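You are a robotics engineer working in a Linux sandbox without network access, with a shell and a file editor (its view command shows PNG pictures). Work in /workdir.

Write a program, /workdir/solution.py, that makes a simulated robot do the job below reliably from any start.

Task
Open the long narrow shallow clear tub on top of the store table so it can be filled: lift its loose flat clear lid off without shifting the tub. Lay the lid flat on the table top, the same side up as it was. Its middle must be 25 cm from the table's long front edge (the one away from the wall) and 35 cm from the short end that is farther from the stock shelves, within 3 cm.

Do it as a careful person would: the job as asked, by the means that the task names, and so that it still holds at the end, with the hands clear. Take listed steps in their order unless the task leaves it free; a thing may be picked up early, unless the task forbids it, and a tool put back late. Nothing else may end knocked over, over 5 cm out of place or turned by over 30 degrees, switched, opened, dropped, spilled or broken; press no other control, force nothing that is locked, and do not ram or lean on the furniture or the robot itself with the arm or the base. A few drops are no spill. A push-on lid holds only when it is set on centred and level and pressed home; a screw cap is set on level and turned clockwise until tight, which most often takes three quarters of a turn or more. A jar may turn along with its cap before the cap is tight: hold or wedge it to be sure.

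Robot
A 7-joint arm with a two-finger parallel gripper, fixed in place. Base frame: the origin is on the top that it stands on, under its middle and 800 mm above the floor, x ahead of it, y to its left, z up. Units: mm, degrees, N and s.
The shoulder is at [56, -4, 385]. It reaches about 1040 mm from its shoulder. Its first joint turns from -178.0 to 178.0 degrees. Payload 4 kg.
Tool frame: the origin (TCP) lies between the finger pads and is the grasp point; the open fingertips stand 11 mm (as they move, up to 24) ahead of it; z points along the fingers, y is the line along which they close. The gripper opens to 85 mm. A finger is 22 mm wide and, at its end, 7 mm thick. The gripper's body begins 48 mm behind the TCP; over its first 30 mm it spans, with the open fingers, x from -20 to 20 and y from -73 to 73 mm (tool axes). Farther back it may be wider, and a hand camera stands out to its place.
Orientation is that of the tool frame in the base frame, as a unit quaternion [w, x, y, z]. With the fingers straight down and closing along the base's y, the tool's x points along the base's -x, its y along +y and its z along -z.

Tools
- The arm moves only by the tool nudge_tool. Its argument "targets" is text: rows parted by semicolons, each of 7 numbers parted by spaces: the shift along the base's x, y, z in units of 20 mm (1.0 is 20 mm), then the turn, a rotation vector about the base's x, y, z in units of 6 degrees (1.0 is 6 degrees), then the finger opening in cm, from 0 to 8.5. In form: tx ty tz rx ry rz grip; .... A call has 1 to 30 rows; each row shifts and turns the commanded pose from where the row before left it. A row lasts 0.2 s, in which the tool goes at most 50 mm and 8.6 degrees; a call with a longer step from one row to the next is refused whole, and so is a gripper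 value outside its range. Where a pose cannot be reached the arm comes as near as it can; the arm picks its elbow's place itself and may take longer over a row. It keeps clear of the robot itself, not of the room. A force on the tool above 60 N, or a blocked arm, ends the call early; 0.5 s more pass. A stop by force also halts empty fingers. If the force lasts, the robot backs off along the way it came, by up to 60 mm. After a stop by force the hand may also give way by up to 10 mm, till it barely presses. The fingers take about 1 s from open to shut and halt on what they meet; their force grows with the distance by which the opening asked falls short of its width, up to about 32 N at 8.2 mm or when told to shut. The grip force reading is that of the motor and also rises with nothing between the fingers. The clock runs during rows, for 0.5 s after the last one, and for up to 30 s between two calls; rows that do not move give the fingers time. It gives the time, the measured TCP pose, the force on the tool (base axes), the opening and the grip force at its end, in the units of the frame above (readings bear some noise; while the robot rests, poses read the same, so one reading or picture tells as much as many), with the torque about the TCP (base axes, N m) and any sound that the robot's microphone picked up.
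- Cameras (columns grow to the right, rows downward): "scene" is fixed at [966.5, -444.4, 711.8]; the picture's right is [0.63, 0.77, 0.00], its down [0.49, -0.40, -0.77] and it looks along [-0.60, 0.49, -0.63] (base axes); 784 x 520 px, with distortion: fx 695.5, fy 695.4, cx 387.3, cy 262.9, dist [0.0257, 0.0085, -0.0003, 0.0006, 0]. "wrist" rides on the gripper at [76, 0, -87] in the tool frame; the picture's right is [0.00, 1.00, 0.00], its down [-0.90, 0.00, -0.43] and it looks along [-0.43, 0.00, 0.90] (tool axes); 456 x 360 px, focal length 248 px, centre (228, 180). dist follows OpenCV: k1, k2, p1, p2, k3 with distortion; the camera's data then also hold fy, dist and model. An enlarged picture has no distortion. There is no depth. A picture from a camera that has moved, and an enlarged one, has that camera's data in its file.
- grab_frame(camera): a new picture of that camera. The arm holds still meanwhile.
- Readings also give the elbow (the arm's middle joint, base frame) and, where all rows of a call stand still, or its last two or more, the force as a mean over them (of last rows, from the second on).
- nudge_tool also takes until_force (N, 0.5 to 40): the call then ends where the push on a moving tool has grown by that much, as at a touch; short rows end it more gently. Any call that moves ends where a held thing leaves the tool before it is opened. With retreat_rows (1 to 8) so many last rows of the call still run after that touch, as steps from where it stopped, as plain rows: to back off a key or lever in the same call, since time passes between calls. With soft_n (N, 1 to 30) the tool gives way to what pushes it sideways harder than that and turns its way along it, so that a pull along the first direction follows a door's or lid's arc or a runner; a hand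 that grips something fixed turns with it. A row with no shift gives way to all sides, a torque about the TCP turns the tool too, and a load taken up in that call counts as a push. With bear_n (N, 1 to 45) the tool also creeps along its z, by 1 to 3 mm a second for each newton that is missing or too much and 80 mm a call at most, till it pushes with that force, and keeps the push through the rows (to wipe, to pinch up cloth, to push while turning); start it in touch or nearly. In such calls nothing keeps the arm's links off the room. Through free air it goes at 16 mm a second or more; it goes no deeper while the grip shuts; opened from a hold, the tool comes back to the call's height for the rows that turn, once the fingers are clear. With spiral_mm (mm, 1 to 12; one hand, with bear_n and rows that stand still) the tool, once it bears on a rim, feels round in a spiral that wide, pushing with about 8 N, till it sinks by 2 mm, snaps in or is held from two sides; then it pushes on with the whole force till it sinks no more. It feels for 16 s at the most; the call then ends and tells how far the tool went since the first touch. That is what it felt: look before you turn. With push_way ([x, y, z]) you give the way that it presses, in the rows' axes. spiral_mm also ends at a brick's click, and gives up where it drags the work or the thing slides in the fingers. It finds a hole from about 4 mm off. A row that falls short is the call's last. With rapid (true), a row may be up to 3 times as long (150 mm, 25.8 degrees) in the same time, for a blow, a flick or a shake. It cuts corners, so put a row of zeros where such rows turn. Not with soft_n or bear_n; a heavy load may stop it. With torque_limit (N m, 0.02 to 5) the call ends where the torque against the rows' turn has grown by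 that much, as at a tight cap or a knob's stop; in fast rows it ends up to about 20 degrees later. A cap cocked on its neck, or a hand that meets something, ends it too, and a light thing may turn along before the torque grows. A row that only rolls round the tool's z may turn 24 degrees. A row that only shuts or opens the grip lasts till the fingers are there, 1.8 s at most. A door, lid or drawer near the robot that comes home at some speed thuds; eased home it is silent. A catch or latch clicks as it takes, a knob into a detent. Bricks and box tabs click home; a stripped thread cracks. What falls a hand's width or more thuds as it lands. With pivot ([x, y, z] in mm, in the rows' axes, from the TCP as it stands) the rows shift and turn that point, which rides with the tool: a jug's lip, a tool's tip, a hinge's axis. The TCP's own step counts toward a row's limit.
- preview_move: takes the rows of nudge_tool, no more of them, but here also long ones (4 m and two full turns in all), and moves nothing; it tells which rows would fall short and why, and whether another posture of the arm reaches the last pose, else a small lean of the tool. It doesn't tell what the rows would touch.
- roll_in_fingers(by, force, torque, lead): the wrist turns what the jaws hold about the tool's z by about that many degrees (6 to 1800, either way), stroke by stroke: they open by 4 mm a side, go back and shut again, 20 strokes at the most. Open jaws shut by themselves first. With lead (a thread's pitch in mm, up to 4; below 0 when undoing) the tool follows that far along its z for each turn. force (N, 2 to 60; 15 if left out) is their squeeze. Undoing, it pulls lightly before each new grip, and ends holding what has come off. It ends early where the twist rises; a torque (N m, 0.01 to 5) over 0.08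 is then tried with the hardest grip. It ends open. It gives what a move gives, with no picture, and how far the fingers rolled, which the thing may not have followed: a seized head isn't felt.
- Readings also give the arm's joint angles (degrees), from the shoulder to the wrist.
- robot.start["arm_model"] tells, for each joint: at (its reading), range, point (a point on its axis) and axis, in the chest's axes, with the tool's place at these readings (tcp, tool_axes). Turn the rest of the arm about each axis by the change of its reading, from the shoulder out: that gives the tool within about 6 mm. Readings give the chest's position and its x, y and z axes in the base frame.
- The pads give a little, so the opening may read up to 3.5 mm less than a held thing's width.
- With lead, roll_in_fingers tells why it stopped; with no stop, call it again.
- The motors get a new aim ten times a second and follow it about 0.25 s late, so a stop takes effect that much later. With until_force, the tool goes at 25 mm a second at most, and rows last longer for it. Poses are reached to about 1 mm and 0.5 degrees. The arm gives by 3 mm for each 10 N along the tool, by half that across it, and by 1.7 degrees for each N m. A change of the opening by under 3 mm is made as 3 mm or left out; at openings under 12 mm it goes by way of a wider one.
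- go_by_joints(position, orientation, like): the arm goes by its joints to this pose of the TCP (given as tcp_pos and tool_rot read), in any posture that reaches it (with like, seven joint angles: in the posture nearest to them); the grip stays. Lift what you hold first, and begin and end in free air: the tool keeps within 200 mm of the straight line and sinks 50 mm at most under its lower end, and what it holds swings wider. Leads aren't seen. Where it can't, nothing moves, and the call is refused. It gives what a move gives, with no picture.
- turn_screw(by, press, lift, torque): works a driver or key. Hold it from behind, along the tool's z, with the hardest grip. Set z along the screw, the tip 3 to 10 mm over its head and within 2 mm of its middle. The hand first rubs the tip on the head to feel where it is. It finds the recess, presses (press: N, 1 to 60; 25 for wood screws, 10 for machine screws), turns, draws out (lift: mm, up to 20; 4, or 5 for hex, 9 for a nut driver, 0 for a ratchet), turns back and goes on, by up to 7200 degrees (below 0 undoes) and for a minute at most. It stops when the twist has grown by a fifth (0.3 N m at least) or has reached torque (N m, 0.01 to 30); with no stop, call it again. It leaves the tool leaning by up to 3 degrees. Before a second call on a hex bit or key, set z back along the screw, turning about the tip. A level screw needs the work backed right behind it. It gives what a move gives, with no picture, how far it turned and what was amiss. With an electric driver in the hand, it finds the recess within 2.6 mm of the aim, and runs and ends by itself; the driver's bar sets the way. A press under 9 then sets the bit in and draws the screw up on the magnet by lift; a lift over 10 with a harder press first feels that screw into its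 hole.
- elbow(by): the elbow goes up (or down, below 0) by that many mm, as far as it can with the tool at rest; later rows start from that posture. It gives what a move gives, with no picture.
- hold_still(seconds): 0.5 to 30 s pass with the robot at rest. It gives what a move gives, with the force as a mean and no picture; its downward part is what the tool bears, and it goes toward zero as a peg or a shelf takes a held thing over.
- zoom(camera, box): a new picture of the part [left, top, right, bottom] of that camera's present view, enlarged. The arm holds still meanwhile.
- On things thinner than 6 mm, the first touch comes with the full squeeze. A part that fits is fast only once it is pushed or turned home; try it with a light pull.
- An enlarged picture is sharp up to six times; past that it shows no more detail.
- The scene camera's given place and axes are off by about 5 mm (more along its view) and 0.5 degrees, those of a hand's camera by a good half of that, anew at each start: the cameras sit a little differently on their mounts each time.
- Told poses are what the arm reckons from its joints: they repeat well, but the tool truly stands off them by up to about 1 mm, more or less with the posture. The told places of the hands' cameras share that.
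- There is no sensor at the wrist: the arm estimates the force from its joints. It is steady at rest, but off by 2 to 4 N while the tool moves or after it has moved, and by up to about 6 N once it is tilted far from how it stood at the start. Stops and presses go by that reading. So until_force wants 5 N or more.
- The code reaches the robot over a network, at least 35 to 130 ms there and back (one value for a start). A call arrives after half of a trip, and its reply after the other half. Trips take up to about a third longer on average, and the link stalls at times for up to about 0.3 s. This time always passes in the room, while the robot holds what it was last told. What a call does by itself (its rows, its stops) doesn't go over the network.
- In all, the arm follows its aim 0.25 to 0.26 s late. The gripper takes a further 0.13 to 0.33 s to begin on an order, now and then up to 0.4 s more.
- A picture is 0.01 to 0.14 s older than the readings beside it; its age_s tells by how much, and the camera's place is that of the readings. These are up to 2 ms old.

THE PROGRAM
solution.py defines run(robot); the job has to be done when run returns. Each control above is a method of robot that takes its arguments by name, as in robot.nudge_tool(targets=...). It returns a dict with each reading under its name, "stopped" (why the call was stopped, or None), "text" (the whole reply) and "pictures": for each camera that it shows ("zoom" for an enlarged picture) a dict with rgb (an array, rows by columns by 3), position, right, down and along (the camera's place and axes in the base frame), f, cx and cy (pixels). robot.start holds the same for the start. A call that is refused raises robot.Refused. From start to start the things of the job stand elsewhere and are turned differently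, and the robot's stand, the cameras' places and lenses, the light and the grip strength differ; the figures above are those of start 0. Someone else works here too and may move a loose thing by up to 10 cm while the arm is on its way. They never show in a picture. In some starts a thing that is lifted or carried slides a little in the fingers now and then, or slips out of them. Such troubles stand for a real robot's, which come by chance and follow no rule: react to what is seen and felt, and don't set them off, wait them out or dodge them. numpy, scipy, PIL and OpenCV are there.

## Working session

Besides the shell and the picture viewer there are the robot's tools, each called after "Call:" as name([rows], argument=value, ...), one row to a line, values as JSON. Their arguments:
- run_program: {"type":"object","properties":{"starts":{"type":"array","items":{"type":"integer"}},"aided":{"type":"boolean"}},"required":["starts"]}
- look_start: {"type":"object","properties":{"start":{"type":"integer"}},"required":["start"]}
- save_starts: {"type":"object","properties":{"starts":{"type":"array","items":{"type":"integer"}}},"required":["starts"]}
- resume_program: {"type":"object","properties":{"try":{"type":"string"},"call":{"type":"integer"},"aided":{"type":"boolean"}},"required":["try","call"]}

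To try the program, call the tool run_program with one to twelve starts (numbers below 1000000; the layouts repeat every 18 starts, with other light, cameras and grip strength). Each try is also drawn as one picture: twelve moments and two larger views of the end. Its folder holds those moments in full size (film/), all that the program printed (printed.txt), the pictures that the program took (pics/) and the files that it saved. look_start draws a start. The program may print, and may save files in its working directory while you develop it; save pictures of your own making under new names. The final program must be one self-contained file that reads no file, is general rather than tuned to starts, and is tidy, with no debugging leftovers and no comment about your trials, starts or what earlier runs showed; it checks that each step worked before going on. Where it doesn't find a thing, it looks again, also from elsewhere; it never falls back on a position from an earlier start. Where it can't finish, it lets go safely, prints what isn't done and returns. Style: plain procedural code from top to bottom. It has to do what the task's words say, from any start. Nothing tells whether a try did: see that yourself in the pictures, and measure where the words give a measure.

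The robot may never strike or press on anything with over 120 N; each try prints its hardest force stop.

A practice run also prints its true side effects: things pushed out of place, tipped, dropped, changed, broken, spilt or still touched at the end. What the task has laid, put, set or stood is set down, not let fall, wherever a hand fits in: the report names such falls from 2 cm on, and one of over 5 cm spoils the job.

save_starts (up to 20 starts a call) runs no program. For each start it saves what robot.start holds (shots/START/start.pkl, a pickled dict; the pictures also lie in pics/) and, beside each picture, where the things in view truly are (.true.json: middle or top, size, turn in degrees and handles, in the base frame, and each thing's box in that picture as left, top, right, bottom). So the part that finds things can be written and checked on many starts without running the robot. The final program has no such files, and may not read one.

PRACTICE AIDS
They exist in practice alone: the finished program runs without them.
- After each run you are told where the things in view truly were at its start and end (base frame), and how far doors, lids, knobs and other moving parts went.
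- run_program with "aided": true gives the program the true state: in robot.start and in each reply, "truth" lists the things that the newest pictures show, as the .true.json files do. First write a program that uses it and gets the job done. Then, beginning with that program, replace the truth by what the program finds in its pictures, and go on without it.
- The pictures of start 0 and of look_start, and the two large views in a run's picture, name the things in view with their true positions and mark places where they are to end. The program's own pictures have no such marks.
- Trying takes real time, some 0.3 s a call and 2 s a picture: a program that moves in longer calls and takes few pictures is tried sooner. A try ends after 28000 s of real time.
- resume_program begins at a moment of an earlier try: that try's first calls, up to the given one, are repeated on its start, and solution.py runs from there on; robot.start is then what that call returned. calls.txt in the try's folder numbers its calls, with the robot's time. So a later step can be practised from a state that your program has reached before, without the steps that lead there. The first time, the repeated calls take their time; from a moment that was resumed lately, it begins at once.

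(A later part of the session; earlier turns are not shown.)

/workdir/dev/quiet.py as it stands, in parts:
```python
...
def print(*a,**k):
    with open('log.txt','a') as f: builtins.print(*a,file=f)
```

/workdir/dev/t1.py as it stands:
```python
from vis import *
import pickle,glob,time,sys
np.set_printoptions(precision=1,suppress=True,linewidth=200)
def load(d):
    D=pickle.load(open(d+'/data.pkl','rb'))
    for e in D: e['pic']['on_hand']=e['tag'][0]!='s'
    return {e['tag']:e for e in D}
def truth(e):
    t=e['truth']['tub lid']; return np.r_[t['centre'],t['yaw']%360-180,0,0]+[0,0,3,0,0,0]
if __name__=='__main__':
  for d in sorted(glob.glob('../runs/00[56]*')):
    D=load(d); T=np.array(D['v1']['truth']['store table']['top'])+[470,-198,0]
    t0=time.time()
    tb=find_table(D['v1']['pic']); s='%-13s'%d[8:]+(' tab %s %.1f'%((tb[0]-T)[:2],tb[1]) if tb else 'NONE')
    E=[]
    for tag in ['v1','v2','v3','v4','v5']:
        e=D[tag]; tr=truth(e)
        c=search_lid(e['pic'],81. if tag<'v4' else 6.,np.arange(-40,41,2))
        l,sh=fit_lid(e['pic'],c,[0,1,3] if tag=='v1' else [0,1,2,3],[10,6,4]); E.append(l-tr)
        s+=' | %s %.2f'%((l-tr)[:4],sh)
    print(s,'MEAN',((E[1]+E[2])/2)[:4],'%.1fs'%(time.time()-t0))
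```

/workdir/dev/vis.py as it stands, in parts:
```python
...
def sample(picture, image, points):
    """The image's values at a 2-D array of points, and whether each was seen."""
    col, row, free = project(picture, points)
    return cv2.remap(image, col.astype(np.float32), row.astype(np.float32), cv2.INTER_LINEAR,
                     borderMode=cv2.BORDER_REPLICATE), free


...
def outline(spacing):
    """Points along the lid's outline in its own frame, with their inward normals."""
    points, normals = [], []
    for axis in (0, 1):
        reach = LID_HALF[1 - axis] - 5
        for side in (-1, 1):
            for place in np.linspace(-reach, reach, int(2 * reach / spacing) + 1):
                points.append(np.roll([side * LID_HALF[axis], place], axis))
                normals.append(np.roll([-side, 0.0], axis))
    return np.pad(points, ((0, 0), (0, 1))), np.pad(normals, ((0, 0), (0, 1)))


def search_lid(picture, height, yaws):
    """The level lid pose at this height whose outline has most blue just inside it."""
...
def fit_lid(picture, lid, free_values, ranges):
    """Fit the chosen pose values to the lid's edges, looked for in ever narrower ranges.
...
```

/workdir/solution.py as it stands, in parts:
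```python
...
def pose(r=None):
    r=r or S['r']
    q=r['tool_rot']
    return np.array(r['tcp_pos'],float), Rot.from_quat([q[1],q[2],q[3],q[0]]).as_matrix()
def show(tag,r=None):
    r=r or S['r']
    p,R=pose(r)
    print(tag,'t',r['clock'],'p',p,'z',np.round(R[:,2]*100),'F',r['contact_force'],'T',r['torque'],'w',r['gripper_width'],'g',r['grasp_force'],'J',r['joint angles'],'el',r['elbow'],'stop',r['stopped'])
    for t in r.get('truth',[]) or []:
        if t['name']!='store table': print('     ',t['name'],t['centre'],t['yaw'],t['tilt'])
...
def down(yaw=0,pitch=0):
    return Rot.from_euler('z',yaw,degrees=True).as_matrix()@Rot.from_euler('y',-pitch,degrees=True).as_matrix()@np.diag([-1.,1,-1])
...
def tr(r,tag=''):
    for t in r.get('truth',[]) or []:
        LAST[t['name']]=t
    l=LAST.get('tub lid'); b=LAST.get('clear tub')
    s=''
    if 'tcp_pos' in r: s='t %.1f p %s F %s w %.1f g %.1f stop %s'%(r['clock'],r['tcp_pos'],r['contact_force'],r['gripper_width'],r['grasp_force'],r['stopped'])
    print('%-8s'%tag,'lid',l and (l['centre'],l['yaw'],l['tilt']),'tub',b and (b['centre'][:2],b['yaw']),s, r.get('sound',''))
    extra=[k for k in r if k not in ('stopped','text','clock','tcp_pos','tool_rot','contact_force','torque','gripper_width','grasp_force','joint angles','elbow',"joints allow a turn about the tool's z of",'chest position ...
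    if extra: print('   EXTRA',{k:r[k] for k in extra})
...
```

```bash
cd /workdir/dev; cat > t2.py <<'E'
from t1 import *
for d in sorted(glob.glob('../runs/00[56]*')):
    D=load(d); s='%-13s'%d[8:]; L=[]
    for tag in ['s1','s2']:
        e=D[tag]; tr=truth(e)
        c=search_lid(e['pic'],81.,np.arange(-10,11,2))
        l,sh=fit_lid(e['pic'],c,[0,1,3],[8,5]); L.append((c,l))
        s+=' | %s %s %.2f'%((c-tr)[[0,1,3]],(l-tr)[[0,1,3]],sh)
    print(s,'D %.1f %.1f'%(np.linalg.norm(L[0][0][:2]-L[1][0][:2]),np.linalg.norm(L[0][1][:2]-L[1][1][:2])))
E
python3 t2.py
```

```text
005_start1    | [ 0.  -7.5  0. ] [ 2.9 -5.4  0.5] 0.79 | [ 0.  -7.5  0. ] [ 3.2 -5.4  0.4] 0.77 D 0.0 0.3
005_start10   | [ 4. -5.  0.] [ 3.1 -4.3  0.3] 0.70 | [ 4. -5.  0.] [ 3.2 -4.4  0.3] 0.68 D 0.0 0.0
005_start11   | [-2.5 -5.5  0. ] [-4.6 -6.5  0.2] 0.56 | [-2.5 -5.5  0. ] [-4.5 -6.4  0.2] 0.57 D 0.0 0.0
005_start12   | [-12.5   7.5   0. ] [-13.1   7.3   0.3] 0.48 | [-12.5   7.5   0. ] [-13.2   7.    0.4] 0.48 D 0.0 0.3
005_start2    | [-15.   0.   0.] [-9.3 -0.3  0. ] 0.35 | [-15.   0.   0.] [-9.8 -1.2  0. ] 0.38 D 0.0 1.1
005_start3    | [ -0.5 -17.5   0. ] [ -2.2 -18.5   0.2] 0.52 | [ -0.5 -17.5   0. ] [ -2.2 -19.    0.2] 0.48 D 0.0 0.5
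005_start4    | [-6.5  0.   0. ] [-9.1 -0.2  0.6] 0.89 | [-6.5  0.   0. ] [-9.  -0.5  0.6] 0.86 D 0.0 0.3
005_start5    | [2.5 3.  0. ] [2.5 4.7 0.3] 0.77 | [2.5 3.  0. ] [2.4 4.6 0.3] 0.79 D 0.0 0.1
005_start6    | [ 0. -4.  0.] [ 3.  -1.   0.6] 0.94 | [ 0. -4.  0.] [ 3.  -1.4  0.7] 0.87 D 0.0 0.4
005_start7    | [-12.5  19.    0. ] [-9.9 21.6  0.1] 0.55 | [-12.5  16.5   0. ] [-13.2  21.    0.3] 0.48 D 2.5 3.4
005_start8    | [ 0.  -5.5  0. ] [-0.  -5.8  0.1] 0.72 | [ 0.  -5.5  0. ] [-0.1 -6.   0. ] 0.72 D 0.0 0.1
005_start9    | [-2.5 -6.5  0. ] [-1.2 -7.7 -0. ] 0.51 | [-2.5 -9.   0. ] [-1.2 -8.8  0. ] 0.51 D 2.5 1.2
006_start118  | [ 1.5 -7.5  0. ] [ 3.3 -6.8  0.4] 0.61 | [ 1.5 -7.5  0. ] [ 2.9 -7.4  0.4] 0.58 D 0.0 0.7
006_start13   | [-15.  -1.   0.] [-14.8   2.7  -0.1] 0.42 | [-15.  -1.   0.] [-15.5   3.1   0.2] 0.45 D 0.0 0.8
006_start14   | [2.5 0.  0. ] [ 1.7  0.6 -0.1] 0.46 | [2.5 0.  0. ] [ 1.5 -1.7  0. ] 0.46 D 0.0 2.3
006_start15   | [1.5 5.  0. ] [ 3.   7.7 -0.2] 0.95 | [1.5 5.  0. ] [ 3.1  7.1 -0.2] 0.96 D 0.0 0.6
006_start16   | [ -5. -10.   0.] [-4.1 -6.   0.1] 0.51 | [ -5. -10.   0.] [ -4.1 -11.2   0.1] 0.42 D 0.0 5.1
006_start17   | [16.5 15.   0. ] [20.4 20.1 -0.5] 0.38 | [16.5 17.5  0. ] [20.7 21.6 -0.8] 0.23 D 2.5 1.6
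006_start219  | [14.5 -5.   0. ] [14.7 -3.4  0.5] 0.77 | [14.5 -7.5  0. ] [14.7 -4.3  0.5] 0.74 D 2.5 0.9
006_start320  | [ 0. 10.  0.] [ 2.3 11.  -0.6] 0.64 | [0.  7.5 0. ] [ 2.7 10.2 -0.6] 0.49 D 2.5 0.9
006_start421  | [-22.5 -13.5   0. ] [-26.1 -19.    0.7] 0.48 | [-22.5 -13.5   0. ] [-26.3  -6.7   0.8] 0.48 D 0.0 12.2
006_start522  | [-7.5  4.   0. ] [-7.9  7.4  0.2] 0.55 | [-7.5  4.   0. ] [-7.9  7.4  0.2] 0.55 D 0.0 0.0
006_start623  | [5. 2. 0.] [ 8.1  6.9 -0.4] 0.60 | [5. 2. 0.] [ 8.3  5.8 -0.5] 0.72 D 0.0 1.0
006_start724  | [-11.5 -10.    0. ] [-7.5 -5.1  0.2] 0.36 | [-11.5 -12.5   0. ] [-6.9 -4.6  0.1] 0.27 D 2.5 0.7
```

```bash
cd /workdir/dev; cat > sol.py <<'E'
"""Lift the loose lid off the clear tub and lay it at its place on the table.

The lid is far wider than the gripper, so a level hand pinches its overhanging corner, draws
it out a little, takes a deeper hold and lifts it off. It is set down across the table's front
edge, where the lower finger has room, and then slid home with the fingertips.

Lengths are in mm and angles in degrees, in the base frame; the table top is z = 0.
"""
import cv2
import numpy as np
from scipy.optimize import least_squares
from scipy.spatial.transform import Rotation

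# The job and its things
FROM_FRONT, FROM_END, ALLOWED = 250.0, 350.0, 30.0
LID_HALF = np.array([92.5, 177.5])
LID_THICK = 6.0
TUB_HALF = np.array([85.0, 170.0])
TUB_HEIGHT = 75.0

# The robot
CAMERA = np.array([76.0, 0.0, -87.0])   # in the tool frame
TIP_OPEN, TIP_SHUT = 11.0, 24.0         # fingertips ahead of the TCP
FINGER_HALF = 11.0
WIDE, AJAR, SHUT = 85.0, 20.0, 0.0
SHOULDER = np.array([56.0, -4.0, 385.0])
WRIST_BEHIND, WRIST_REACH = 310.0, 700.0
UPRIGHT_POSTURE = [-5, 30, 0, 70, 0, 80, -85]
LEVEL_POSTURE = [-62, 88, -12, 75, -65, 85, 70]

# The plan
PINCH = 6.5                             # fingertips past the corner; the tub is 10.6 past it
DRAW = 35.0                             # how far the lid is drawn out for the deep hold
DEEP = np.array([12.0, 12.0, 0.0])      # TCP from the corner in that hold, in the lid's axes
OVERHANG = 60.0                         # of the lid beyond the front edge as it is set down
CLOSE_ENOUGH = 10.0

# Camera places as (position, hand yaw, hand pitch)
TABLE_VIEWS = [((560, -195, 485), 90, -15), ((780, -150, 420), 180, -20),
               ((780, 60, 420), 180, -20), ((440, -280, 500), 90, -15)]
LID_SEARCH_PLACES = [(560, -110), (640, 40), (420, 40), (420, -200), (640, -200)]

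# Grid of the top-down maps
CELL = 2.5
MAP_X, MAP_Y = np.arange(100.0, 1000.0, CELL), np.arange(-550.0, 550.0, CELL)
UP = np.array([0.0, 0.0, 1.0])


def turn(axes, angles):
    return Rotation.from_euler(axes, angles, degrees=True).as_matrix()


# ------------------------------------------------------------------ pictures

def project(picture, points):
    """Pixels of base-frame points, and whether each is in the picture and clear of the fingers."""
    rays = points - picture["position"]
    depth = np.maximum(rays @ picture["along"], 1.0)
    u, v = rays @ picture["right"] / depth, rays @ picture["down"] / depth
    k1, k2, p1, p2, k3 = picture.get("dist", np.zeros(5))
    r2 = np.minimum(u * u + v * v, 2.0)
    gain = 1 + r2 * (k1 + r2 * (k2 + r2 * k3))
    bent_u = u * gain + 2 * p1 * u * v + p2 * (r2 + 2 * u * u)
    bent_v = v * gain + 2 * p2 * u * v + p1 * (r2 + 2 * v * v)
    col = picture["cx"] + picture["f"] * bent_u
    row = picture["cy"] + picture.get("fy", picture["f"]) * bent_v
    height, width = picture["rgb"].shape[:2]
    seen = (col > 2) & (col < width - 3) & (row > 2) & (row < height - 3) & (r2 < 2.0)
    if picture["on_hand"]:
        fingers = (np.abs(u) > 0.27) & (v > 0.09 + 0.9 * np.maximum(np.abs(u) - 0.55, 0))
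        seen &= ~fingers & (v < 0.6)
    return col, row, seen


def sample(picture, image, points):
    """The image's values at a 2-D array of points, and whether each was seen."""
    col, row, seen = project(picture, points)
    values = cv2.remap(image, col.astype(np.float32), row.astype(np.float32), cv2.INTER_LINEAR,
                       borderMode=cv2.BORDER_REPLICATE)
    return values, seen


def blueness(picture):
    """Log ratio of blue to red: the clear plastic raises it over wood, floor and wall alike."""
    rgb = cv2.GaussianBlur(picture["rgb"].astype(np.float32), (0, 0), 0.7) + 20
    return np.log(rgb[..., 2] / rgb[..., 0])


def plane(height):
    x, y = np.meshgrid(MAP_X, MAP_Y)
    return np.dstack([x, y, np.full_like(x, height)])


# ------------------------------------------------------------------ seeing the table

def table_rim(picture):
    """Points of the table top where its bright wood borders on the dark floor."""
    points = plane(0.0)
    red, seen = sample(picture, picture["rgb"][..., 0].astype(np.float32), points)
    blue, _ = sample(picture, blueness(picture), points)
    warmth = red * (1 - np.exp(blue))
    surely_wood = seen & (warmth >= np.percentile(warmth[seen], 93))
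    wood_red, wood_blue = np.median(red[surely_wood]), np.median(blue[surely_wood])
    wood = seen & (red > 0.62 * wood_red) & (blue < wood_blue + 0.16)
    wood = cv2.morphologyEx(wood.astype(np.uint8), cv2.MORPH_OPEN, np.ones((3, 3), np.uint8))
    floor = cv2.dilate((seen & (red < 0.5 * wood_red)).astype(np.uint8), np.ones((5, 5), np.uint8))
    return points[(wood > cv2.erode(wood, np.ones((3, 3), np.uint8))) & (floor > 0)]


def longest_line(offsets):
    """Length and offset of the 5 mm band that holds most rim points."""
    counts, bounds = np.histogram(offsets, np.arange(-1200.0, 1200.0))
    counts = np.convolve(counts, np.ones(5), "same")
    return counts.max() * CELL, bounds[counts.argmax()] + 0.5


def find_front_edge(rim):
    """The table's yaw, its front edge's offset and how far along that edge was seen; or None."""
    rim = rim[rim[:, 1] < 0]
    yaw = max(np.arange(-30, 30.1, 0.5), key=lambda a: longest_line(rim @ turn("z", a)[:, 1])[0])
    local = rim @ turn("z", yaw)
    length, front = longest_line(local[:, 1])
    if length < 200:
        return None
    edge = rim[np.abs(local[:, 1] - front) < 5]
    yaw = np.degrees(np.arctan(np.polyfit(edge[:, 0], edge[:, 1], 1)[0]))
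    local = edge @ turn("z", yaw)
    return yaw, np.median(local[:, 1]), np.percentile(local[:, 0], 97)


def find_far_end(rim, yaw, front, seen_to):
    """The offset of the table's far end along the front edge; or None."""
    local = rim @ turn("z", yaw)
    offsets = local[(local[:, 1] > front + 10) & (local[:, 0] > seen_to - 15), 0]
    length, end = longest_line(offsets)
    return np.mean(offsets[np.abs(offsets - end) < 5]) if length >= 45 else None


# ------------------------------------------------------------------ seeing the lid
# A lid pose is the middle of its top face (x, y, z), then its yaw, roll and pitch.

def lid_axes(lid):
    return turn("ZYX", lid[3:])


def is_level(lid):
    return lid_axes(lid)[2, 2] > np.cos(np.radians(5))


def near_corner(lid):
    """The lid's corner toward the robot and the table's front edge, at z = 0."""
    return np.append(lid[:2], 0) - turn("z", lid[3]) @ np.append(LID_HALF, 0)


def outline(spacing):
    """Points along the lid's outline in its own frame, with their inward normals."""
    points, normals = [], []
    for axis in (0, 1):
        span = LID_HALF[1 - axis] - 5
        for side in (-1, 1):
            for place in np.linspace(-span, span, int(2 * span / spacing) + 1):
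                points.append(np.roll([side * LID_HALF[axis], place], axis))
                normals.append(np.roll([-side, 0.0], axis))
    return np.pad(points, ((0, 0), (0, 1))), np.pad(normals, ((0, 0), (0, 1)))


def search_lid(picture, height, yaws):
    """The level pose at this height along whose outline the blueness rises most."""
    blue, seen = sample(picture, blueness(picture), plane(height))
    slope_y, slope_x = np.gradient(cv2.GaussianBlur(blue, (0, 0), 1.0))
    seen = cv2.erode(seen.astype(np.uint8), np.ones((5, 5), np.uint8))
    weight = seen / (np.hypot(slope_x, slope_y) + 0.02)
    slopes = [(slope * weight).astype(np.float32) for slope in (slope_x, slope_y)]
    points, normals = outline(CELL)
    radius = int(np.linalg.norm(LID_HALF) / CELL) + 2
    best_score, best = -np.inf, None
    for yaw in yaws:
        cells = np.rint(points @ turn("z", yaw).T / CELL).astype(int) + radius
        score = 0
        for slope, inward in zip(slopes, turn("z", yaw) @ normals.T):
            kernel = np.zeros((2 * radius + 1, 2 * radius + 1), np.float32)
            np.add.at(kernel, (cells[:, 1], cells[:, 0]), inward)
            score = score + cv2.filter2D(slope, -1, kernel, borderType=cv2.BORDER_CONSTANT)
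        _, peak, _, (col, row) = cv2.minMaxLoc(score)
        if peak > best_score:
            best_score, best = peak, np.array([MAP_X[col], MAP_Y[row], height, yaw, 0.0, 0.0])
    return best


def fit_lid(picture, lid, free, ranges):
    """Fit the pose values numbered in free to edges sought within ever narrower ranges.

    Gives the pose and, for each of the four sides, the length of it that lies on an edge.
    """
    blue = blueness(picture)
    lid = np.array(lid, float)
    spacing = 5.0
    points, normals = outline(spacing)
    tangents = np.cross(normals, UP)
    for reach in ranges:
        axes = lid_axes(lid)
        eye = (picture["position"] - lid[:3]) @ axes
        pixel = abs(eye[2]) / picture["f"]
        # Where a side faces the camera, the outline is that side's lower edge.
        facing = np.sum((eye - points) * normals, 1) < 0
        edge = points - np.outer(np.where(facing, LID_THICK - 0.5, 0.5), UP)
        steps = np.arange(-reach - 1.5 * pixel, reach + 1.5 * pixel, max(pixel / 3, 0.05))
        lines = edge[:, None] + steps[:, None] * normals[:, None]
        cuts = [sample(picture, blue, lid[:3] + (lines + aside * tangents[:, None]) @ axes.T)
                for aside in np.linspace(-3, 3, 5)]
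        profile = np.mean([values for values, _ in cuts], 0)
        rise = profile[:, 6:] - profile[:, :-6]
        summit = (rise[:, 1:-1] >= rise[:, :-2]) & (rise[:, 1:-1] > rise[:, 2:])
        summit &= rise[:, 1:-1] > np.maximum(0.025, 0.55 * rise.max(1))[:, None]
        found = summit.any(1) & np.all([seen.all(1) for _, seen in cuts], 0)
        if found.sum() < 12:
            return lid, np.zeros(4)
        outermost = steps[summit.argmax(1) + 4]
        rays = (edge + outermost[:, None] * normals - eye)[found] @ axes.T

        def misses(values):
            lid[free] = values
            moved_axes = lid_axes(lid)
            moved_eye, moved_rays = (picture["position"] - lid[:3]) @ moved_axes, rays @ moved_axes
            hits = moved_eye + moved_rays * ((edge[found, 2] - moved_eye[2]) / moved_rays[:, 2])[:, None]
            return np.sum((hits - edge[found]) * normals[found], 1)

        solved = least_squares(misses, lid[free], loss="cauchy", f_scale=max(reach / 6, 0.5), x_scale="jac")
        fitting = normals[found][np.abs(misses(solved.x)) < 1.0 + pixel / 2]
    counts = [np.sum(fitting[:, axis] == side) for axis in (0, 1) for side in (1, -1)]
    return lid, spacing * np.array(counts)


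def square_corners(picture, lid):
    """How many corners are filled with plastic; the open tub's rim has round ones."""
    blue, count = blueness(picture), 0
    for signs in ((1, 1), (1, -1), (-1, 1), (-1, -1)):
        insets = np.array([[(3, 3), (3, 4), (4, 3)], [(-4, -4), (-4, 3), (3, -4)], [(5, 25), (25, 5), (25, 25)]])
        local = np.pad((LID_HALF - insets) * signs, ((0, 0), (0, 0), (0, 1)))
        values, seen = sample(picture, blue, lid[:3] + local @ lid_axes(lid).T)
        tip, outside, inside = np.median(values, 1)
        count += bool(seen.all() and tip - outside > max(0.04, 0.35 * (inside - outside)))
    return count


def lid_candidates(picture):
    """Fitted poses with their share of the outline on edges, the best first."""
    fits = []
    for height in (LID_THICK, TUB_HEIGHT / 2 + LID_THICK, TUB_HEIGHT + LID_THICK):
        rough = search_lid(picture, height, np.arange(-90, 90, 3))
        lid, _ = fit_lid(picture, rough, [0, 1, 2, 3], (16, 8))
        lid, lengths = fit_lid(picture, lid, [0, 1, 2, 3, 4, 5], (16, 8, 5))
        if is_level(lid):
            lid, lengths = fit_lid(picture, np.append(lid[:4], [0, 0]), [0, 1, 2, 3], (8, 5))
        if -20 < lid[2] < TUB_HEIGHT + 35 and lid_axes(lid)[2, 2] > 0.6:
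            fits.append((lid, lengths.sum() / (4 * LID_HALF.sum())))
    return sorted(fits, key=lambda fit: -fit[1])


# ------------------------------------------------------------------ moving
# arm holds the robot, its last readings, the opening asked and where a held lid can be put back.

def tcp(arm):
    return np.array(arm["readings"]["tcp_pos"], float)


def tool_axes(arm):
    return Rotation.from_quat(np.roll(arm["readings"]["tool_rot"], -1)).as_matrix()


def upright(yaw, pitch=0.0):
    """Fingers down; at yaw 90 the camera is on the front edge's side. A pitch below 0 steepens its view."""
    return turn("ZY", [yaw, -pitch]) @ np.diag([-1.0, 1.0, -1.0])


def level(heading):
    """Fingers level and closing vertically, with the camera on the side away from the table."""
    return turn("z", heading) @ np.array([[0.0, 0.0, 1.0], [-1.0, 0.0, 0.0], [0.0, -1.0, 0.0]])


def shift(arm, step, spin=(0, 0, 0), speed=40.0, **options):
    """Shift and turn the tool, easing in and out; speed is in mm a row. Tells why it stopped, if it did."""
    count = int(np.ceil(np.pi / 2 * max(np.linalg.norm(step) / speed, np.linalg.norm(spin) / 8.0, 0.1)))
    calls = int(np.ceil(count / 30))
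    rows = int(np.ceil(count / calls))
    shares = np.sin(np.pi * (np.arange(rows) + 0.5) / rows)
    whole = np.append(np.divide(step, 20), np.divide(spin, 6)) / calls / shares.sum()
    targets = "; ".join(" ".join(f"{value:.4f}" for value in np.append(whole * share, arm["opening"] / 10))
                        for share in shares)
    for _ in range(calls):
        arm["readings"] = arm["robot"].nudge_tool(targets=targets, **options)
        if arm["readings"]["stopped"]:
            break
    return arm["readings"]["stopped"]


def move(arm, position, axes=None, speed=40.0, **options):
    """Go straight to a pose. Tells whether the tool got there."""
    axes = tool_axes(arm) if axes is None else axes
    spin = Rotation.from_matrix(axes @ tool_axes(arm).T).as_rotvec(degrees=True)
    stopped = shift(arm, position - tcp(arm), spin, speed, **options)
    return not stopped and np.linalg.norm(position - tcp(arm)) < 5


def reach(arm, position, axes, speed=40.0):
    """A move through free air that has to succeed."""
    if not (move(arm, position, axes, speed) or move(arm, position, axes, speed / 2)):
        raise RuntimeError(f"the hand can't get to {np.round(position)}")


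def change_posture(arm, position, axes, like):
    orientation = np.roll(Rotation.from_matrix(axes).as_quat(), 1)
    arm["readings"] = arm["robot"].go_by_joints(position=position.tolist(), orientation=orientation.tolist(), like=like)
    if arm["readings"]["stopped"]:
        raise RuntimeError(f"the arm was stopped: {arm['readings']['stopped']}")


def set_fingers(arm, opening):
    arm["opening"] = opening
    arm["readings"] = arm["robot"].nudge_tool(targets=f"0 0 0 0 0 0 {opening / 10:.2f}")


def holds_lid(arm):
    return arm["opening"] == SHUT and abs(arm["readings"]["gripper_width"] - LID_THICK) < 3.5


def withdraw(arm):
    """Open the level hand, draw it straight back from the lid and raise it."""
    set_fingers(arm, AJAR + 5)
    shift(arm, -70 * tool_axes(arm)[:, 2], speed=15)
    shift(arm, (280 - tcp(arm)[2]) * UP)


def take_picture(arm, camera, box=None):
    if box is None:
        picture = arm["robot"].grab_frame(camera=camera)["pictures"][camera]
    else:
        picture = arm["robot"].zoom(camera=camera, box=box)["pictures"]["zoom"]
    return dict(picture, on_hand=camera == "wrist")


def aim_camera(arm, eye, yaw, pitch):
    """Bring the hand's camera to this place, or as near as the arm reaches."""
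    axes = upright(yaw, pitch)
    position = np.array(eye, float) - axes @ CAMERA
    wrist = position - WRIST_BEHIND * axes[:, 2] - SHOULDER
    position -= wrist * max(0.0, 1 - WRIST_REACH / np.linalg.norm(wrist))
    arm["opening"] = WIDE
    if tool_axes(arm)[2, 2] > -0.7 or tool_axes(arm)[:, 0] @ axes[:, 0] < -0.5:
        change_posture(arm, position, axes, UPRIGHT_POSTURE)
    reach(arm, position, axes)


# ------------------------------------------------------------------ the steps

def measure_table(arm):
    """The corner of the front edge and the end far from the shelves, and the table's yaw."""
    rims, front_edge = [], None
    for view in TABLE_VIEWS:
        aim_camera(arm, *view)
        rims.append(table_rim(take_picture(arm, "wrist")))
        front_edge = front_edge or find_front_edge(rims[-1])
        for rim in rims if front_edge else []:
            end = find_far_end(rim, *front_edge)
            if end is not None:
                yaw, front, _ = front_edge
                return turn("z", yaw) @ [end, front, 0.0], yaw
    raise RuntimeError("the table's front edge and far end were not found")


def look_over(arm, place):
    aim_camera(arm, (place[0], place[1] - 80, 430), 90, -10)
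    return take_picture(arm, "wrist")


def locate_lid(arm, expected):
    """The lid's pose, as seen from above it."""
    for place in expected + LID_SEARCH_PLACES:
        picture = look_over(arm, place)
        fits = lid_candidates(picture)
        for lid, share in fits:
            if share > 0.25 and np.linalg.norm(lid[:2] - place) > 50:
                closer = look_over(arm, lid[:2])
                seen = [(closer, fit) for fit in lid_candidates(closer)]
            else:
                seen = [(picture, (lid, share))]
            for view, (lid, share) in seen:
                if share > 0.55 and square_corners(view, lid) >= 2:
                    return lid
    raise RuntimeError("the lid was not found")


def measure_corner(arm, lid):
    """The lid on the tub, with its near corner measured closely; or None if it isn't there.

    The two views are half a turn apart, so the error of the camera's mount cancels in their mean.
    """
    lid = np.array([lid[0], lid[1], TUB_HEIGHT + LID_THICK, lid[3], 0.0, 0.0])
    spot = near_corner(lid) + turn("z", lid[3]) @ [25.0, 25.0, lid[2]]
    fits = []
    for yaw in (90, 180, 270):
        aim_camera(arm, spot + 170 * UP, yaw, -15)
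        if yaw != 180:
            picture = take_picture(arm, "wrist", [114, 44, 342, 224])
            fit, lengths = fit_lid(picture, lid, [0, 1], (16, 8, 3))
            if min(lengths[0], lengths[2]) < 35:
                return None
            fits.append(fit)
    return np.mean(fits, 0) if np.linalg.norm(fits[0] - fits[1]) < 20 else None


def lid_in_scene(arm, lid):
    """Where the fixed camera sees the lid on the tub: rough, but it repeats closely."""
    return search_lid(take_picture(arm, "scene"), TUB_HEIGHT + LID_THICK, lid[3] + np.arange(-4, 5, 2))[:2]


def choose_heading(lid, hold):
    """The hand's heading from the lid's short axis: as near the lid's diagonal as the arm reaches."""
    for heading in range(50, 10, -5):
        wrist = hold - WRIST_BEHIND * level(lid[3] + heading)[:, 2]
        if np.linalg.norm(wrist - SHOULDER) < WRIST_REACH:
            return heading
    raise RuntimeError("the lid's corner is out of reach")


def take_lid(arm, lid, tub, references):
    """Get a deep hold on the lid's near corner. Gives the hand's heading on the lid, or None."""
    frame = turn("z", lid[3])
    corner = near_corner(lid) + (TUB_HEIGHT + LID_THICK / 2 + 0.4) * UP
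    stands_out = -TUB_HALF - ((corner - tub[:3]) @ turn("z", tub[3]))[:2]
    draw = frame @ [0.0, -max(0.0, DRAW + LID_HALF[1] - TUB_HALF[1] - stands_out[1]), 0.0]
    hold = corner + draw + frame @ DEEP
    heading = choose_heading(lid, hold)
    axes = level(lid[3] + heading)
    ahead = axes[:, 2]

    change_posture(arm, corner - 70 * ahead + 200 * UP, axes, LEVEL_POSTURE)
    arm["opening"] = AJAR
    reach(arm, corner - 70 * ahead + 30 * UP, axes)
    reach(arm, corner - 50 * ahead, axes, 10)
    seen = lid_in_scene(arm, lid)
    unmoved = any(np.linalg.norm(seen - reference) < 4 for reference in references)
    references.append(seen)
    if not unmoved:
        print("The lid seems to have been moved; measuring it again.")
        return None

    if np.linalg.norm(draw) > 3:
        move(arm, corner + (PINCH - TIP_SHUT) * ahead, axes, 6)
        set_fingers(arm, SHUT)
        if holds_lid(arm):
            shift(arm, draw + 0.6 * UP, speed=5)
        if not holds_lid(arm):
            print("The pinch on the lid's corner didn't hold.")
            return None
        set_fingers(arm, AJAR)
    move(arm, hold, axes, 8)
    set_fingers(arm, SHUT)
    if not holds_lid(arm):
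        print("The deep hold missed the lid.")
        return None
    arm["put_back"] = hold, axes
    return heading


def lay_lid(arm, heading, middle, yaw):
    """Lift the held lid off and set it down with its middle here. Tells whether it stayed in the hand."""
    frame, axes = turn("z", yaw), level(yaw + heading)
    over = near_corner(np.append(middle, yaw)) + frame @ DEEP
    height = tcp(arm)[2] + 15
    for position, orientation, speed in ((tcp(arm) + 15 * UP, None, 4), (over + height * UP, axes, 14),
                                         (over + 25 * UP, axes, 10)):
        arrived = move(arm, position, orientation, speed)
        if not holds_lid(arm):
            return False
        if not arrived and not move(arm, position, orientation, speed):
            raise RuntimeError("the way with the lid is blocked")
    # If the lower finger meets the table, try again farther out from the edge.
    for outward in (0, 15, 30):
        place = over - outward * frame[:, 1]
        if outward:
            move(arm, place + 25 * UP, axes, 5)
        landed = move(arm, place + (LID_THICK / 2 + 0.5) * UP, axes, 4, until_force=12)
        if landed or not holds_lid(arm) or tcp(arm)[2] < LID_THICK:
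            return holds_lid(arm)
        shift(arm, 15 * UP, speed=5)
    raise RuntimeError("the lid can't be set down")


def slide(arm, start, step, yaw, spin=0.0):
    """Lower the open fingertips to start, move them by step along the table and lift them."""
    axes = upright(yaw + 90)
    position = start + TIP_OPEN * UP
    reach(arm, position + 110 * UP, axes)
    reach(arm, position + 15 * UP, axes, 20)
    move(arm, position, axes, 4)
    shift(arm, step, spin * UP, speed=8)
    shift(arm, 12 * UP, speed=5)
    shift(arm, 110 * UP)


def slide_home(arm, lid, goal, yaw):
    """Push the lid by its front edge if it lies in line with the goal; else move it by a light press."""
    frame = turn("z", yaw)
    middle = np.append(lid[:2], 0.0)
    aside, ahead, _ = (goal - middle) @ frame
    askew = (yaw - lid[3] + 90) % 180 - 90
    if abs(aside) < 12 and ahead > 0 and abs(askew) < 5:
        start = middle + frame @ [0.0, -LID_HALF[1] - FINGER_HALF - 22, 2.0]
        slide(arm, start, frame @ [0.0, ahead + 22, 0.0], yaw)
    else:
        spin = np.clip(askew, -30, 30)
        slide(arm, middle + (LID_THICK - 2.5) * UP, goal - middle, yaw - spin, spin)


def draw_off_tub(arm, lid):
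    """Ease a lid that leans on the tub down its slope, by a fingertip on its low side."""
    raise RuntimeError("the lid leans")


def let_go(arm):
    """Put a held lid back on the tub, and take the hand away."""
    if holds_lid(arm) and arm["put_back"]:
        position, axes = arm["put_back"]
        shift(arm, (position[2] + 15 - tcp(arm)[2]) * UP, speed=10)
        move(arm, position + 15 * UP, axes, 14)
        move(arm, position, axes, 4, until_force=12)
    if tool_axes(arm)[2, 2] > -0.7:
        withdraw(arm)
    elif tcp(arm)[2] < 200:
        shift(arm, (200 - tcp(arm)[2]) * UP)


def open_tub(arm):
    reach(arm, np.array([480.0, -150.0, 380.0]), tool_axes(arm))
    eye, yaw, pitch = TABLE_VIEWS[0]
    change_posture(arm, eye - upright(yaw, pitch) @ CAMERA, upright(yaw, pitch), UPRIGHT_POSTURE)
    table_corner, table_yaw = measure_table(arm)
    table = turn("z", table_yaw)
    goal = table_corner + table @ [-FROM_END, FROM_FRONT, 0.0]
    print(f"The lid's place is at {np.round(goal[:2])}.")

    aim, tub, touched, expected, references, miss = goal, None, False, [], [], np.inf
    for _ in range(10):
        lid = locate_lid(arm, expected)
        expected = [lid[:2]]
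        lying = is_level(lid) and lid[2] < TUB_HEIGHT / 2
        miss = np.linalg.norm(lid[:2] - goal[:2]) if lying else np.inf
        print(f"The lid is at {np.round(lid[:3])}, turned by {lid[3]:.0f} degrees.")
        if lying and np.linalg.norm(lid[:2] - aim[:2]) < CLOSE_ENOUGH:
            break
        if lying:
            slide_home(arm, lid, aim, table_yaw)
            expected = [aim[:2]]
        elif not is_level(lid):
            draw_off_tub(arm, lid)
        else:
            references = references[-1:] + [lid_in_scene(arm, lid)]
            lid = measure_corner(arm, lid)
            if lid is None:
                continue
            if not touched:
                tub = lid
            heading = take_lid(arm, lid, tub, references)
            touched = touched or arm["opening"] == SHUT
            if heading is not None:
                landing = aim - (FROM_FRONT - LID_HALF[1] + OVERHANG) * table[:, 1]
                if not lay_lid(arm, heading, landing, table_yaw):
                    print("The lid slipped out of the fingers.")
                expected = [landing[:2]]
            withdraw(arm)
    if miss > ALLOWED:
        raise RuntimeError("the lid doesn't lie at its place")
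    print(f"Done: the lid lies flat, {miss:.0f} mm from its place.")


def run(robot):
    arm = {"robot": robot, "readings": robot.start, "opening": WIDE, "put_back": None}
    try:
        open_tub(arm)
    except (RuntimeError, robot.Refused) as trouble:
        let_go(arm)
        print(f"Not done: {trouble}.")
E
cat > wrap.py <<'E'

# ---------------- development wrapper
import pickle, builtins, sys, time
def print(*a,**k):
    with open('log.txt','a') as f: builtins.print(*a,file=f)
_run=run
class Proxy:
    def __init__(s,robot):
        s.r=robot; s.start=robot.start; s.Refused=robot.Refused; s.T={}; s.D=[]; s.n=0; s.last=robot.start; s.state={}
        s.note('start',robot.start)
    def note(s,name,r):
        for t in r.get('truth') or []: s.T[t['name']]=t
        l=s.T.get('tub lid'); b=s.T.get('clear tub')
        f=sys._getframe(1); names=[]
        while f:
            if f.f_code.co_name not in ('call','note','shift','move','reach','run','open_tub','<module>','__init__') and f.f_code.co_filename==_run.__code__.co_filename: names.append(f.f_code.co_name)
            f=f.f_back
        o='  #%d %s %s lid %s tub %s'%(s.n,name,'<'.join(names[:2]),l and (l['centre'],l['yaw'],l['tilt']),b and (b['centre'][:2],b['yaw']))
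        if 'tcp_pos' in r:
            s.last=r; o+=' t %.0f p %s F %s w %.1f J %s %s'%(r['clock'],r['tcp_pos'],r['contact_force'],r['gripper_width'],[int(j) for j in r['joint angles']],'STOP '+r['stopped'] if r['stopped'] else '')
        print(o)
        if name in('grab_frame','zoom'):
            k,p=list(r['pictures'].items())[0]
            s.D.append(dict(tag=names[1] if len(names)>1 else '',cam=k,pic=p,truth=dict(s.T),n=s.n))
            pickle.dump(s.D,open('data.pkl','wb'))
    def __getattr__(s,name):
        def call(**k):
            s.n+=1
            r=fault(s,name,k)
            if r is None: r=getattr(s.r,name)(**k)
            s.note(name,r); return r
        return call
def caller(name):
    f=sys._getframe(1)
    while f:
        if f.f_code.co_name==name: return f
        f=f.f_back
def fault(s,name,k): return None
def run(robot): _run(Proxy(robot))
E
cat sol.py wrap.py > ../solution.py; python3 -c "import sol; print(sol.level(50).round(2), sol.upright(90,-15).round(2)); import lib0; print(lib0.level(50), lib0.down(90,-15))"
```

```text
[[ 0.77  0.    0.64]
 [-0.64  0.    0.77]
 [ 0.   -1.    0.  ]] [[-0.   -1.   -0.  ]
 [-0.97  0.   -0.26]
 [ 0.26  0.   -0.97]]
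[[ 0.8  0.   0.6]
 [-0.6  0.   0.8]
 [ 0.  -1.   0. ]] [[-0.  -1.  -0. ]
 [-1.   0.  -0.3]
 [ 0.3  0.  -1. ]]
```

Call:
run_program(starts=[0,1,5,13,15,8], aided=true)

```text
start 0: the program ran to its end; ended at 103 s after 43 calls; force stops 0; side effects: none; picture: runs/008_start0/film.png
truly, at the start (base frame, mm): tub lid middle [650.0, 26.0, 78.0], turned 180.0 degrees; store table top [300.0, -52.0, 0.0], turned 0.0 degrees
truly, at the end (base frame, mm): tub lid middle [421.0, 0.0, 3.0], turned 180.0 degrees; store table top [300.0, -52.0, 0.0], turned 0.0 degrees; clear tub middle [650.0, 26.0, 38.0], turned 180.0 degrees

start 1: the program ran to its end; ended at 106 s after 45 calls; force stops 0; side effects: none; picture: runs/008_start1/film.png
truly, at the start (base frame, mm): tub lid middle [650.0, -75.0, 78.0], turned 180.0 degrees; store table top [300.0, -52.0, 0.0], turned 0.0 degrees; clear tub middle [650.0, -75.0, 38.0], turned 180.0 degrees
truly, at the end (base frame, mm): tub lid middle [422.0, 0.0, 3.0], turned -180.0 degrees; store table top [300.0, -52.0, 0.0], turned 0.0 degrees; clear tub middle [650.0, -75.0, 38.0], turned 180.0 degrees

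start 5: the program ran to its end; ended at 107 s after 45 calls; force stops 0; side effects: none; picture: runs/008_start5/film.png
truly, at the start (base frame, mm): tub lid middle [650.0, -108.0, 78.0], turned 180.0 degrees; store table top [300.0, -52.0, 0.0], turned 0.0 degrees; clear tub middle [650.0, -108.0, 38.0], turned 180.0 degrees
truly, at the end (base frame, mm): tub lid middle [422.0, -1.0, 3.0], turned -179.0 degrees; store table top [300.0, -52.0, 0.0], turned 0.0 degrees; clear tub middle [650.0, -108.0, 38.0], turned 180.0 degrees

start 13: the program ran to its end; ended at 127 s after 48 calls; force stops 0; side effects: none; picture: runs/008_start13/film.png
truly, at the start (base frame, mm): tub lid middle [650.0, 171.0, 78.0], turned 180.0 degrees; store table top [300.0, 48.0, 0.0], turned 0.0 degrees; clear tub middle [650.0, 171.0, 38.0], turned 180.0 degrees
truly, at the end (base frame, mm): tub lid middle [421.0, 97.0, 3.0], turned 180.0 degrees; store table top [300.0, 48.0, 0.0], turned 0.0 degrees; clear tub middle [650.0, 171.0, 38.0], turned 180.0 degrees

start 15: the program ran to its end; ended at 119 s after 46 calls; force stops 0; side effects: none; picture: runs/008_start15/film.png
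truly, at the start (base frame, mm): tub lid middle [711.0, 100.0, 78.0], turned 180.0 degrees; store table top [300.0, 48.0, 0.0], turned 0.0 degrees; clear tub middle [711.0, 100.0, 38.0], turned 180.0 degrees
truly, at the end (base frame, mm): tub lid middle [423.0, 93.0, 3.0], turned -180.0 degrees; store table top [300.0, 48.0, 0.0], turned 0.0 degrees; clear tub middle [711.0, 100.0, 38.0], turned 180.0 degrees

start 8: the program ran to its end; ended at 106 s after 45 calls; force stops 0; side effects: none; picture: runs/008_start8/film.png
truly, at the start (base frame, mm): tub lid middle [650.0, -72.0, 78.0], turned 180.0 degrees; store table top [300.0, -52.0, 0.0], turned 0.0 degrees; clear tub middle [650.0, -72.0, 38.0], turned 180.0 degrees
truly, at the end (base frame, mm): tub lid middle [423.0, -3.0, 3.0], turned -179.0 degrees; store table top [300.0, -52.0, 0.0], turned 0.0 degrees; clear tub middle [650.0, -72.0, 38.0], turned 180.0 degrees
```

```bash
cd /workdir; for d in runs/008*; do echo == $d; grep -v '^  #' $d/log.txt; grep STOP $d/log.txt | cut -c1-300; done; cut -c1-200 runs/008_start5/log.txt | sed 's/ F \[[^]]*\]//; s/nudge_tool//; s/ tub (.*) t / t /'
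```

```text
== runs/008_start0
The lid's place is at [421.   0.].
The lid is at [648.  28.  83.], turned by -0 degrees.
The lid is at [ 418. -131.    9.], turned by -0 degrees.
The lid is at [418.   2.  10.], turned by -0 degrees.
Done: the lid lies flat, 3 mm from its place.
== runs/008_start1
The lid's place is at [423.   0.].
The lid is at [651. -74.  75.], turned by -0 degrees.
The lid is at [ 424. -131.    1.], turned by -0 degrees.
The lid is at [423.   1.   1.], turned by 0 degrees.
Done: the lid lies flat, 1 mm from its place.
== runs/008_start13
The lid's place is at [422.  96.].
The lid is at [650. 171.  75.], turned by -0 degrees.
The lid is at [420. -38.   2.], turned by -0 degrees.
The lid is at [420.  97.   2.], turned by -0 degrees.
Done: the lid lies flat, 2 mm from its place.
== runs/008_start15
The lid's place is at [425.  93.].
The lid is at [713.  97.  80.], turned by -0 degrees.
The lid is at [423. -45.   5.], turned by 0 degrees.
The lid is at [423.  90.   5.], turned by 0 degrees.
Done: the lid lies flat, 3 mm from its place.
== runs/008_start5
The lid's place is at [423.  -2.].
The lid is at [ 652. -109.   83.], turned by 0 degrees.
The lid is at [ 426. -133.    8.], turned by 1 degrees.
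The lid is at [425.  -2.   8.], turned by 1 degrees.
Done: the lid lies flat, 2 mm from its place.
== runs/008_start8
The lid's place is at [425.  -3.].
The lid is at [653. -72.  81.], turned by 0 degrees.
The lid is at [ 428. -135.    7.], turned by 1 degrees.
The lid is at [426.  -4.   7.], turned by 1 degrees.
Done: the lid lies flat, 1 mm from its place.
  #0 start  lid ([650.0, -108.0, 78.0], 180.0, 0) t 0 p [505.2, -200.0, 300.3] w 85.2 J [0, 32, 38, 88, -21, 66, -136] 
  #1   lid ([650.0, -108.0, 78.0], 180.0, 0) t 1 p [479.9, -149.3, 380.1] w 85.2 J [8, 22, 41, 87, -15, 75, -145] 
  #2 go_by_joints change_posture lid ([650.0, -108.0, 78.0], 180.0, 0) t 5 p [560.2, -144.1, 381.2] w 85.2 J [0, 28, 11, 76, 9, 73, -82] 
  #3  aim_camera<measure_table lid ([650.0, -108.0, 78.0], 180.0, 0) t 6 p [559.9, -144.1, 381.2] w 85.2 J [0, 28, 11, 76, 9, 73, -81] 
  #4 grab_frame take_picture<measure_table lid ([650.0, -108.0, 78.0], 180.0, 0) tub ([650.0, -108.0], 180.0)
  #5  aim_camera<measure_table lid ([650.0, -108.0, 78.0], 180.0, 0) t 10 p [738.4, -150.2, 313.2] w 85.2 J [-23, 45, -18, 61, 11, 55, 7] 
  #6 grab_frame take_picture<measure_table lid ([650.0, -108.0, 78.0], 180.0, 0) tub ([650.0, -108.0], 180.0)
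The lid's place is at [423.  -2.].
  #7  aim_camera<look_over lid ([650.0, -108.0, 78.0], 180.0, 0) t 15 p [559.6, -130.3, 330.3] w 85.2 J [-1, 30, 11, 81, 4, 67, -79] 
  #8 grab_frame take_picture<look_over lid ([650.0, -108.0, 78.0], 180.0, 0) tub ([650.0, -108.0], 180.0)
  #9  aim_camera<look_over lid ([650.0, -108.0, 78.0], 180.0, 0) t 19 p [653.5, -128.5, 331.5] w 85.2 J [-3, 43, 9, 56, 3, 78, -80] 
  #10 grab_frame take_picture<look_over lid ([650.0, -108.0, 78.0], 180.0, 0) tub ([650.0, -108.0], 180.0)
The lid is at [ 652. -109.   83.], turned by 0 degrees.
  #11 grab_frame take_picture<lid_in_scene lid ([650.0, -108.0, 78.0], 180.0, 0) tub ([650.0, -108.0], 180.0)
  #12  aim_camera<measure_corner lid ([650.0, -108.0, 78.0], 180.0, 0) t 26 p [584.6, -210.6, 147.2] w 85.2 J [-6, 48, 13, 86, 6, 42, -80] 
  #13 zoom take_picture<measure_corner lid ([650.0, -108.0, 78.0], 180.0, 0) tub ([650.0, -108.0], 180.0)
  #14  aim_camera<measure_corner lid ([650.0, -108.0, 78.0], 180.0, 0) t 30 p [534.7, -262.3, 147.6] w 85.2 J [-53, 47, -31, 99, 31, 28, 7] 
  #15  aim_camera<measure_corner lid ([650.0, -108.0, 78.0], 180.0, 0) t 34 p [584.6, -310.9, 146.7] w 85.2 J [-54, 73, -57, 52, 41, 80, 104] 
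  #16 zoom take_picture<measure_corner lid ([650.0, -108.0, 78.0], 180.0, 0) tub ([650.0, -108.0], 180.0)
  #17 go_by_joints change_posture<take_lid lid ([650.0, -108.0, 78.0], 180.0, 0) t 40 p [512.8, -340.4, 278.4] w 85.2 J [-74, 76, -20, 59, -55, 98, 42]
  #18  take_lid lid ([650.0, -108.0, 78.0], 180.0, 0) t 42 p [512.2, -339.6, 108.3] w 20.4 J [-72, 97, -18, 41, -52, 100, 47] 
  #19  take_lid lid ([650.0, -108.0, 78.0], 180.0, 0) t 44 p [526.7, -325.4, 78.4] w 20.4 J [-70, 101, -18, 37, -53, 99, 47] 
  #20 grab_frame take_picture<lid_in_scene lid ([650.0, -108.0, 78.0], 180.0, 0) tub ([650.0, -108.0], 180.0)
  #21  take_lid lid ([650.0, -108.0, 78.0], 180.0, 0) t 47 p [546.0, -300.6, 78.5] w 20.4 J [-68, 99, -17, 44, -55, 95, 50] 
  #22  set_fingers<take_lid lid ([650.0, -108.0, 78.0], 180.0, 0) t 48 p [545.8, -300.7, 78.4] w 6.0 J [-68, 99, -17, 44, -55, 95, 50] 
  #23  take_lid lid ([650.0, -143.0, 79.0], -180.0, 0) t 51 p [546.1, -336.3, 79.9] w 6.0 J [-67, 103, -17, 30, -55, 101, 42] 
  #24  set_fingers<take_lid lid ([650.0, -143.0, 78.0], -180.0, 0) t 52 p [546.2, -336.0, 79.7] w 20.1 J [-67, 103, -17, 30, -55, 101, 42] 
  #25  take_lid lid ([650.0, -143.0, 78.0], -180.0, 0) t 54 p [570.0, -309.8, 77.7] w 20.1 J [-65, 101, -18, 35, -56, 97, 46] 
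  #26  set_fingers<take_lid lid ([650.0, -143.0, 78.0], -180.0, 0) t 56 p [569.9, -309.8, 78.1] w 6.0 J [-65, 101, -18, 35, -56, 97, 46] 
  #27  lay_lid lid ([650.0, -142.0, 91.0], -180.0, 1) t 58 p [569.7, -309.3, 92.8] w 6.0 J [-66, 99, -18, 39, -56, 96, 46] 
  #28  lay_lid lid ([423.0, -132.0, 93.0], -179.0, 0) t 64 p [345.6, -300.7, 92.6] w 6.0 J [-85, 91, -9, 64, -43, 100, 66] 
  #29  lay_lid lid ([424.0, -133.0, 25.0], -179.0, 0) t 66 p [345.6, -300.8, 24.8] w 6.0 J [-85, 101, -9, 54, -42, 101, 66] 
  #30  lay_lid lid ([424.0, -133.0, 3.0], -179.0, 0) t 69 p [345.6, -300.6, 3.6] w 6.0 J [-84, 104, -9, 50, -42, 102, 66] 
  #31  set_fingers<withdraw lid ([424.0, -133.0, 3.0], -179.0, 0) t 70 p [345.6, -300.6, 3.6] w 24.8 J [-84, 104, -9, 50, -42, 102, 66] 
  #32  withdraw lid ([424.0, -133.0, 3.0], -179.0, 0) t 72 p [301.2, -355.1, 3.3] w 24.8 J [-88, 109, -8, 31, -42, 114, 58] 
  #33  withdraw lid ([424.0, -133.0, 3.0], -179.0, 0) t 75 p [301.6, -354.6, 281.1] w 24.8 J [-94, 72, -18, 69, -40, 108, 51] 
  #34 go_by_joints change_posture<aim_camera lid ([424.0, -133.0, 3.0], -179.0, 0) t 83 p [424.8, -154.1, 331.3] w 24.8 J [-28, 15, -16, 104, 16, 59, -
  #35  aim_camera<look_over lid ([424.0, -133.0, 3.0], -179.0, 0) t 84 p [424.0, -154.7, 331.2] w 85.2 J [-28, 15, -16, 105, 16, 58, -85] 
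  #36 grab_frame take_picture<look_over lid ([424.0, -133.0, 3.0], -179.0, 0) tub ([650.0, -108.0], 180.0)
The lid is at [ 426. -133.    8.], turned by 1 degrees.
  #37  slide<slide_home lid ([424.0, -133.0, 3.0], -179.0, 0) t 90 p [428.6, -343.6, 122.7] w 85.2 J [-52, 47, -15, 93, 17, 40, -60] 
  #38  slide<slide_home lid ([424.0, -133.0, 3.0], -179.0, 0) t 92 p [428.9, -343.4, 28.0] w 85.2 J [-50, 58, -12, 94, 22, 30, -64] 
  #39  slide<slide_home lid ([424.0, -133.0, 3.0], -179.0, 0) t 94 p [428.7, -343.3, 12.7] w 85.2 J [-51, 60, -12, 93, 21, 28, -64] 
  #40  slide<slide_home lid ([424.0, -79.0, 3.0], -179.0, 0) t 98 p [427.7, -267.1, 13.4] w 85.2 J [-42, 56, -8, 104, 20, 20, -70] 
  #41  slide<slide_home lid ([422.0, -1.0, 3.0], -179.0, 0) t 101 p [426.4, -190.2, 13.1] w 85.2 J [-31, 54, -5, 112, 16, 13, -77] 
  #42  slide<slide_home lid ([422.0, -1.0, 3.0], -179.0, 0) t 103 p [426.7, -190.4, 25.5] w 85.2 J [-32, 53, -5, 112, 16, 14, -76] 
  #43  slide<slide_home lid ([422.0, -1.0, 3.0], -179.0, 0) t 104 p [426.7, -190.5, 135.2] w 85.2 J [-36, 38, -12, 112, 14, 30, -75] 
  #44  aim_camera<look_over lid ([422.0, -1.0, 3.0], -179.0, 0) t 107 p [423.0, -21.3, 331.6] w 85.2 J [-5, 13, -12, 107, 14, 61, -103] 
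  #45 grab_frame take_picture<look_over lid ([422.0, -1.0, 3.0], -179.0, 0) tub ([650.0, -108.0], 180.0)
The lid is at [425.  -2.   8.], turned by 1 degrees.
Done: the lid lies flat, 2 mm from its place.
```

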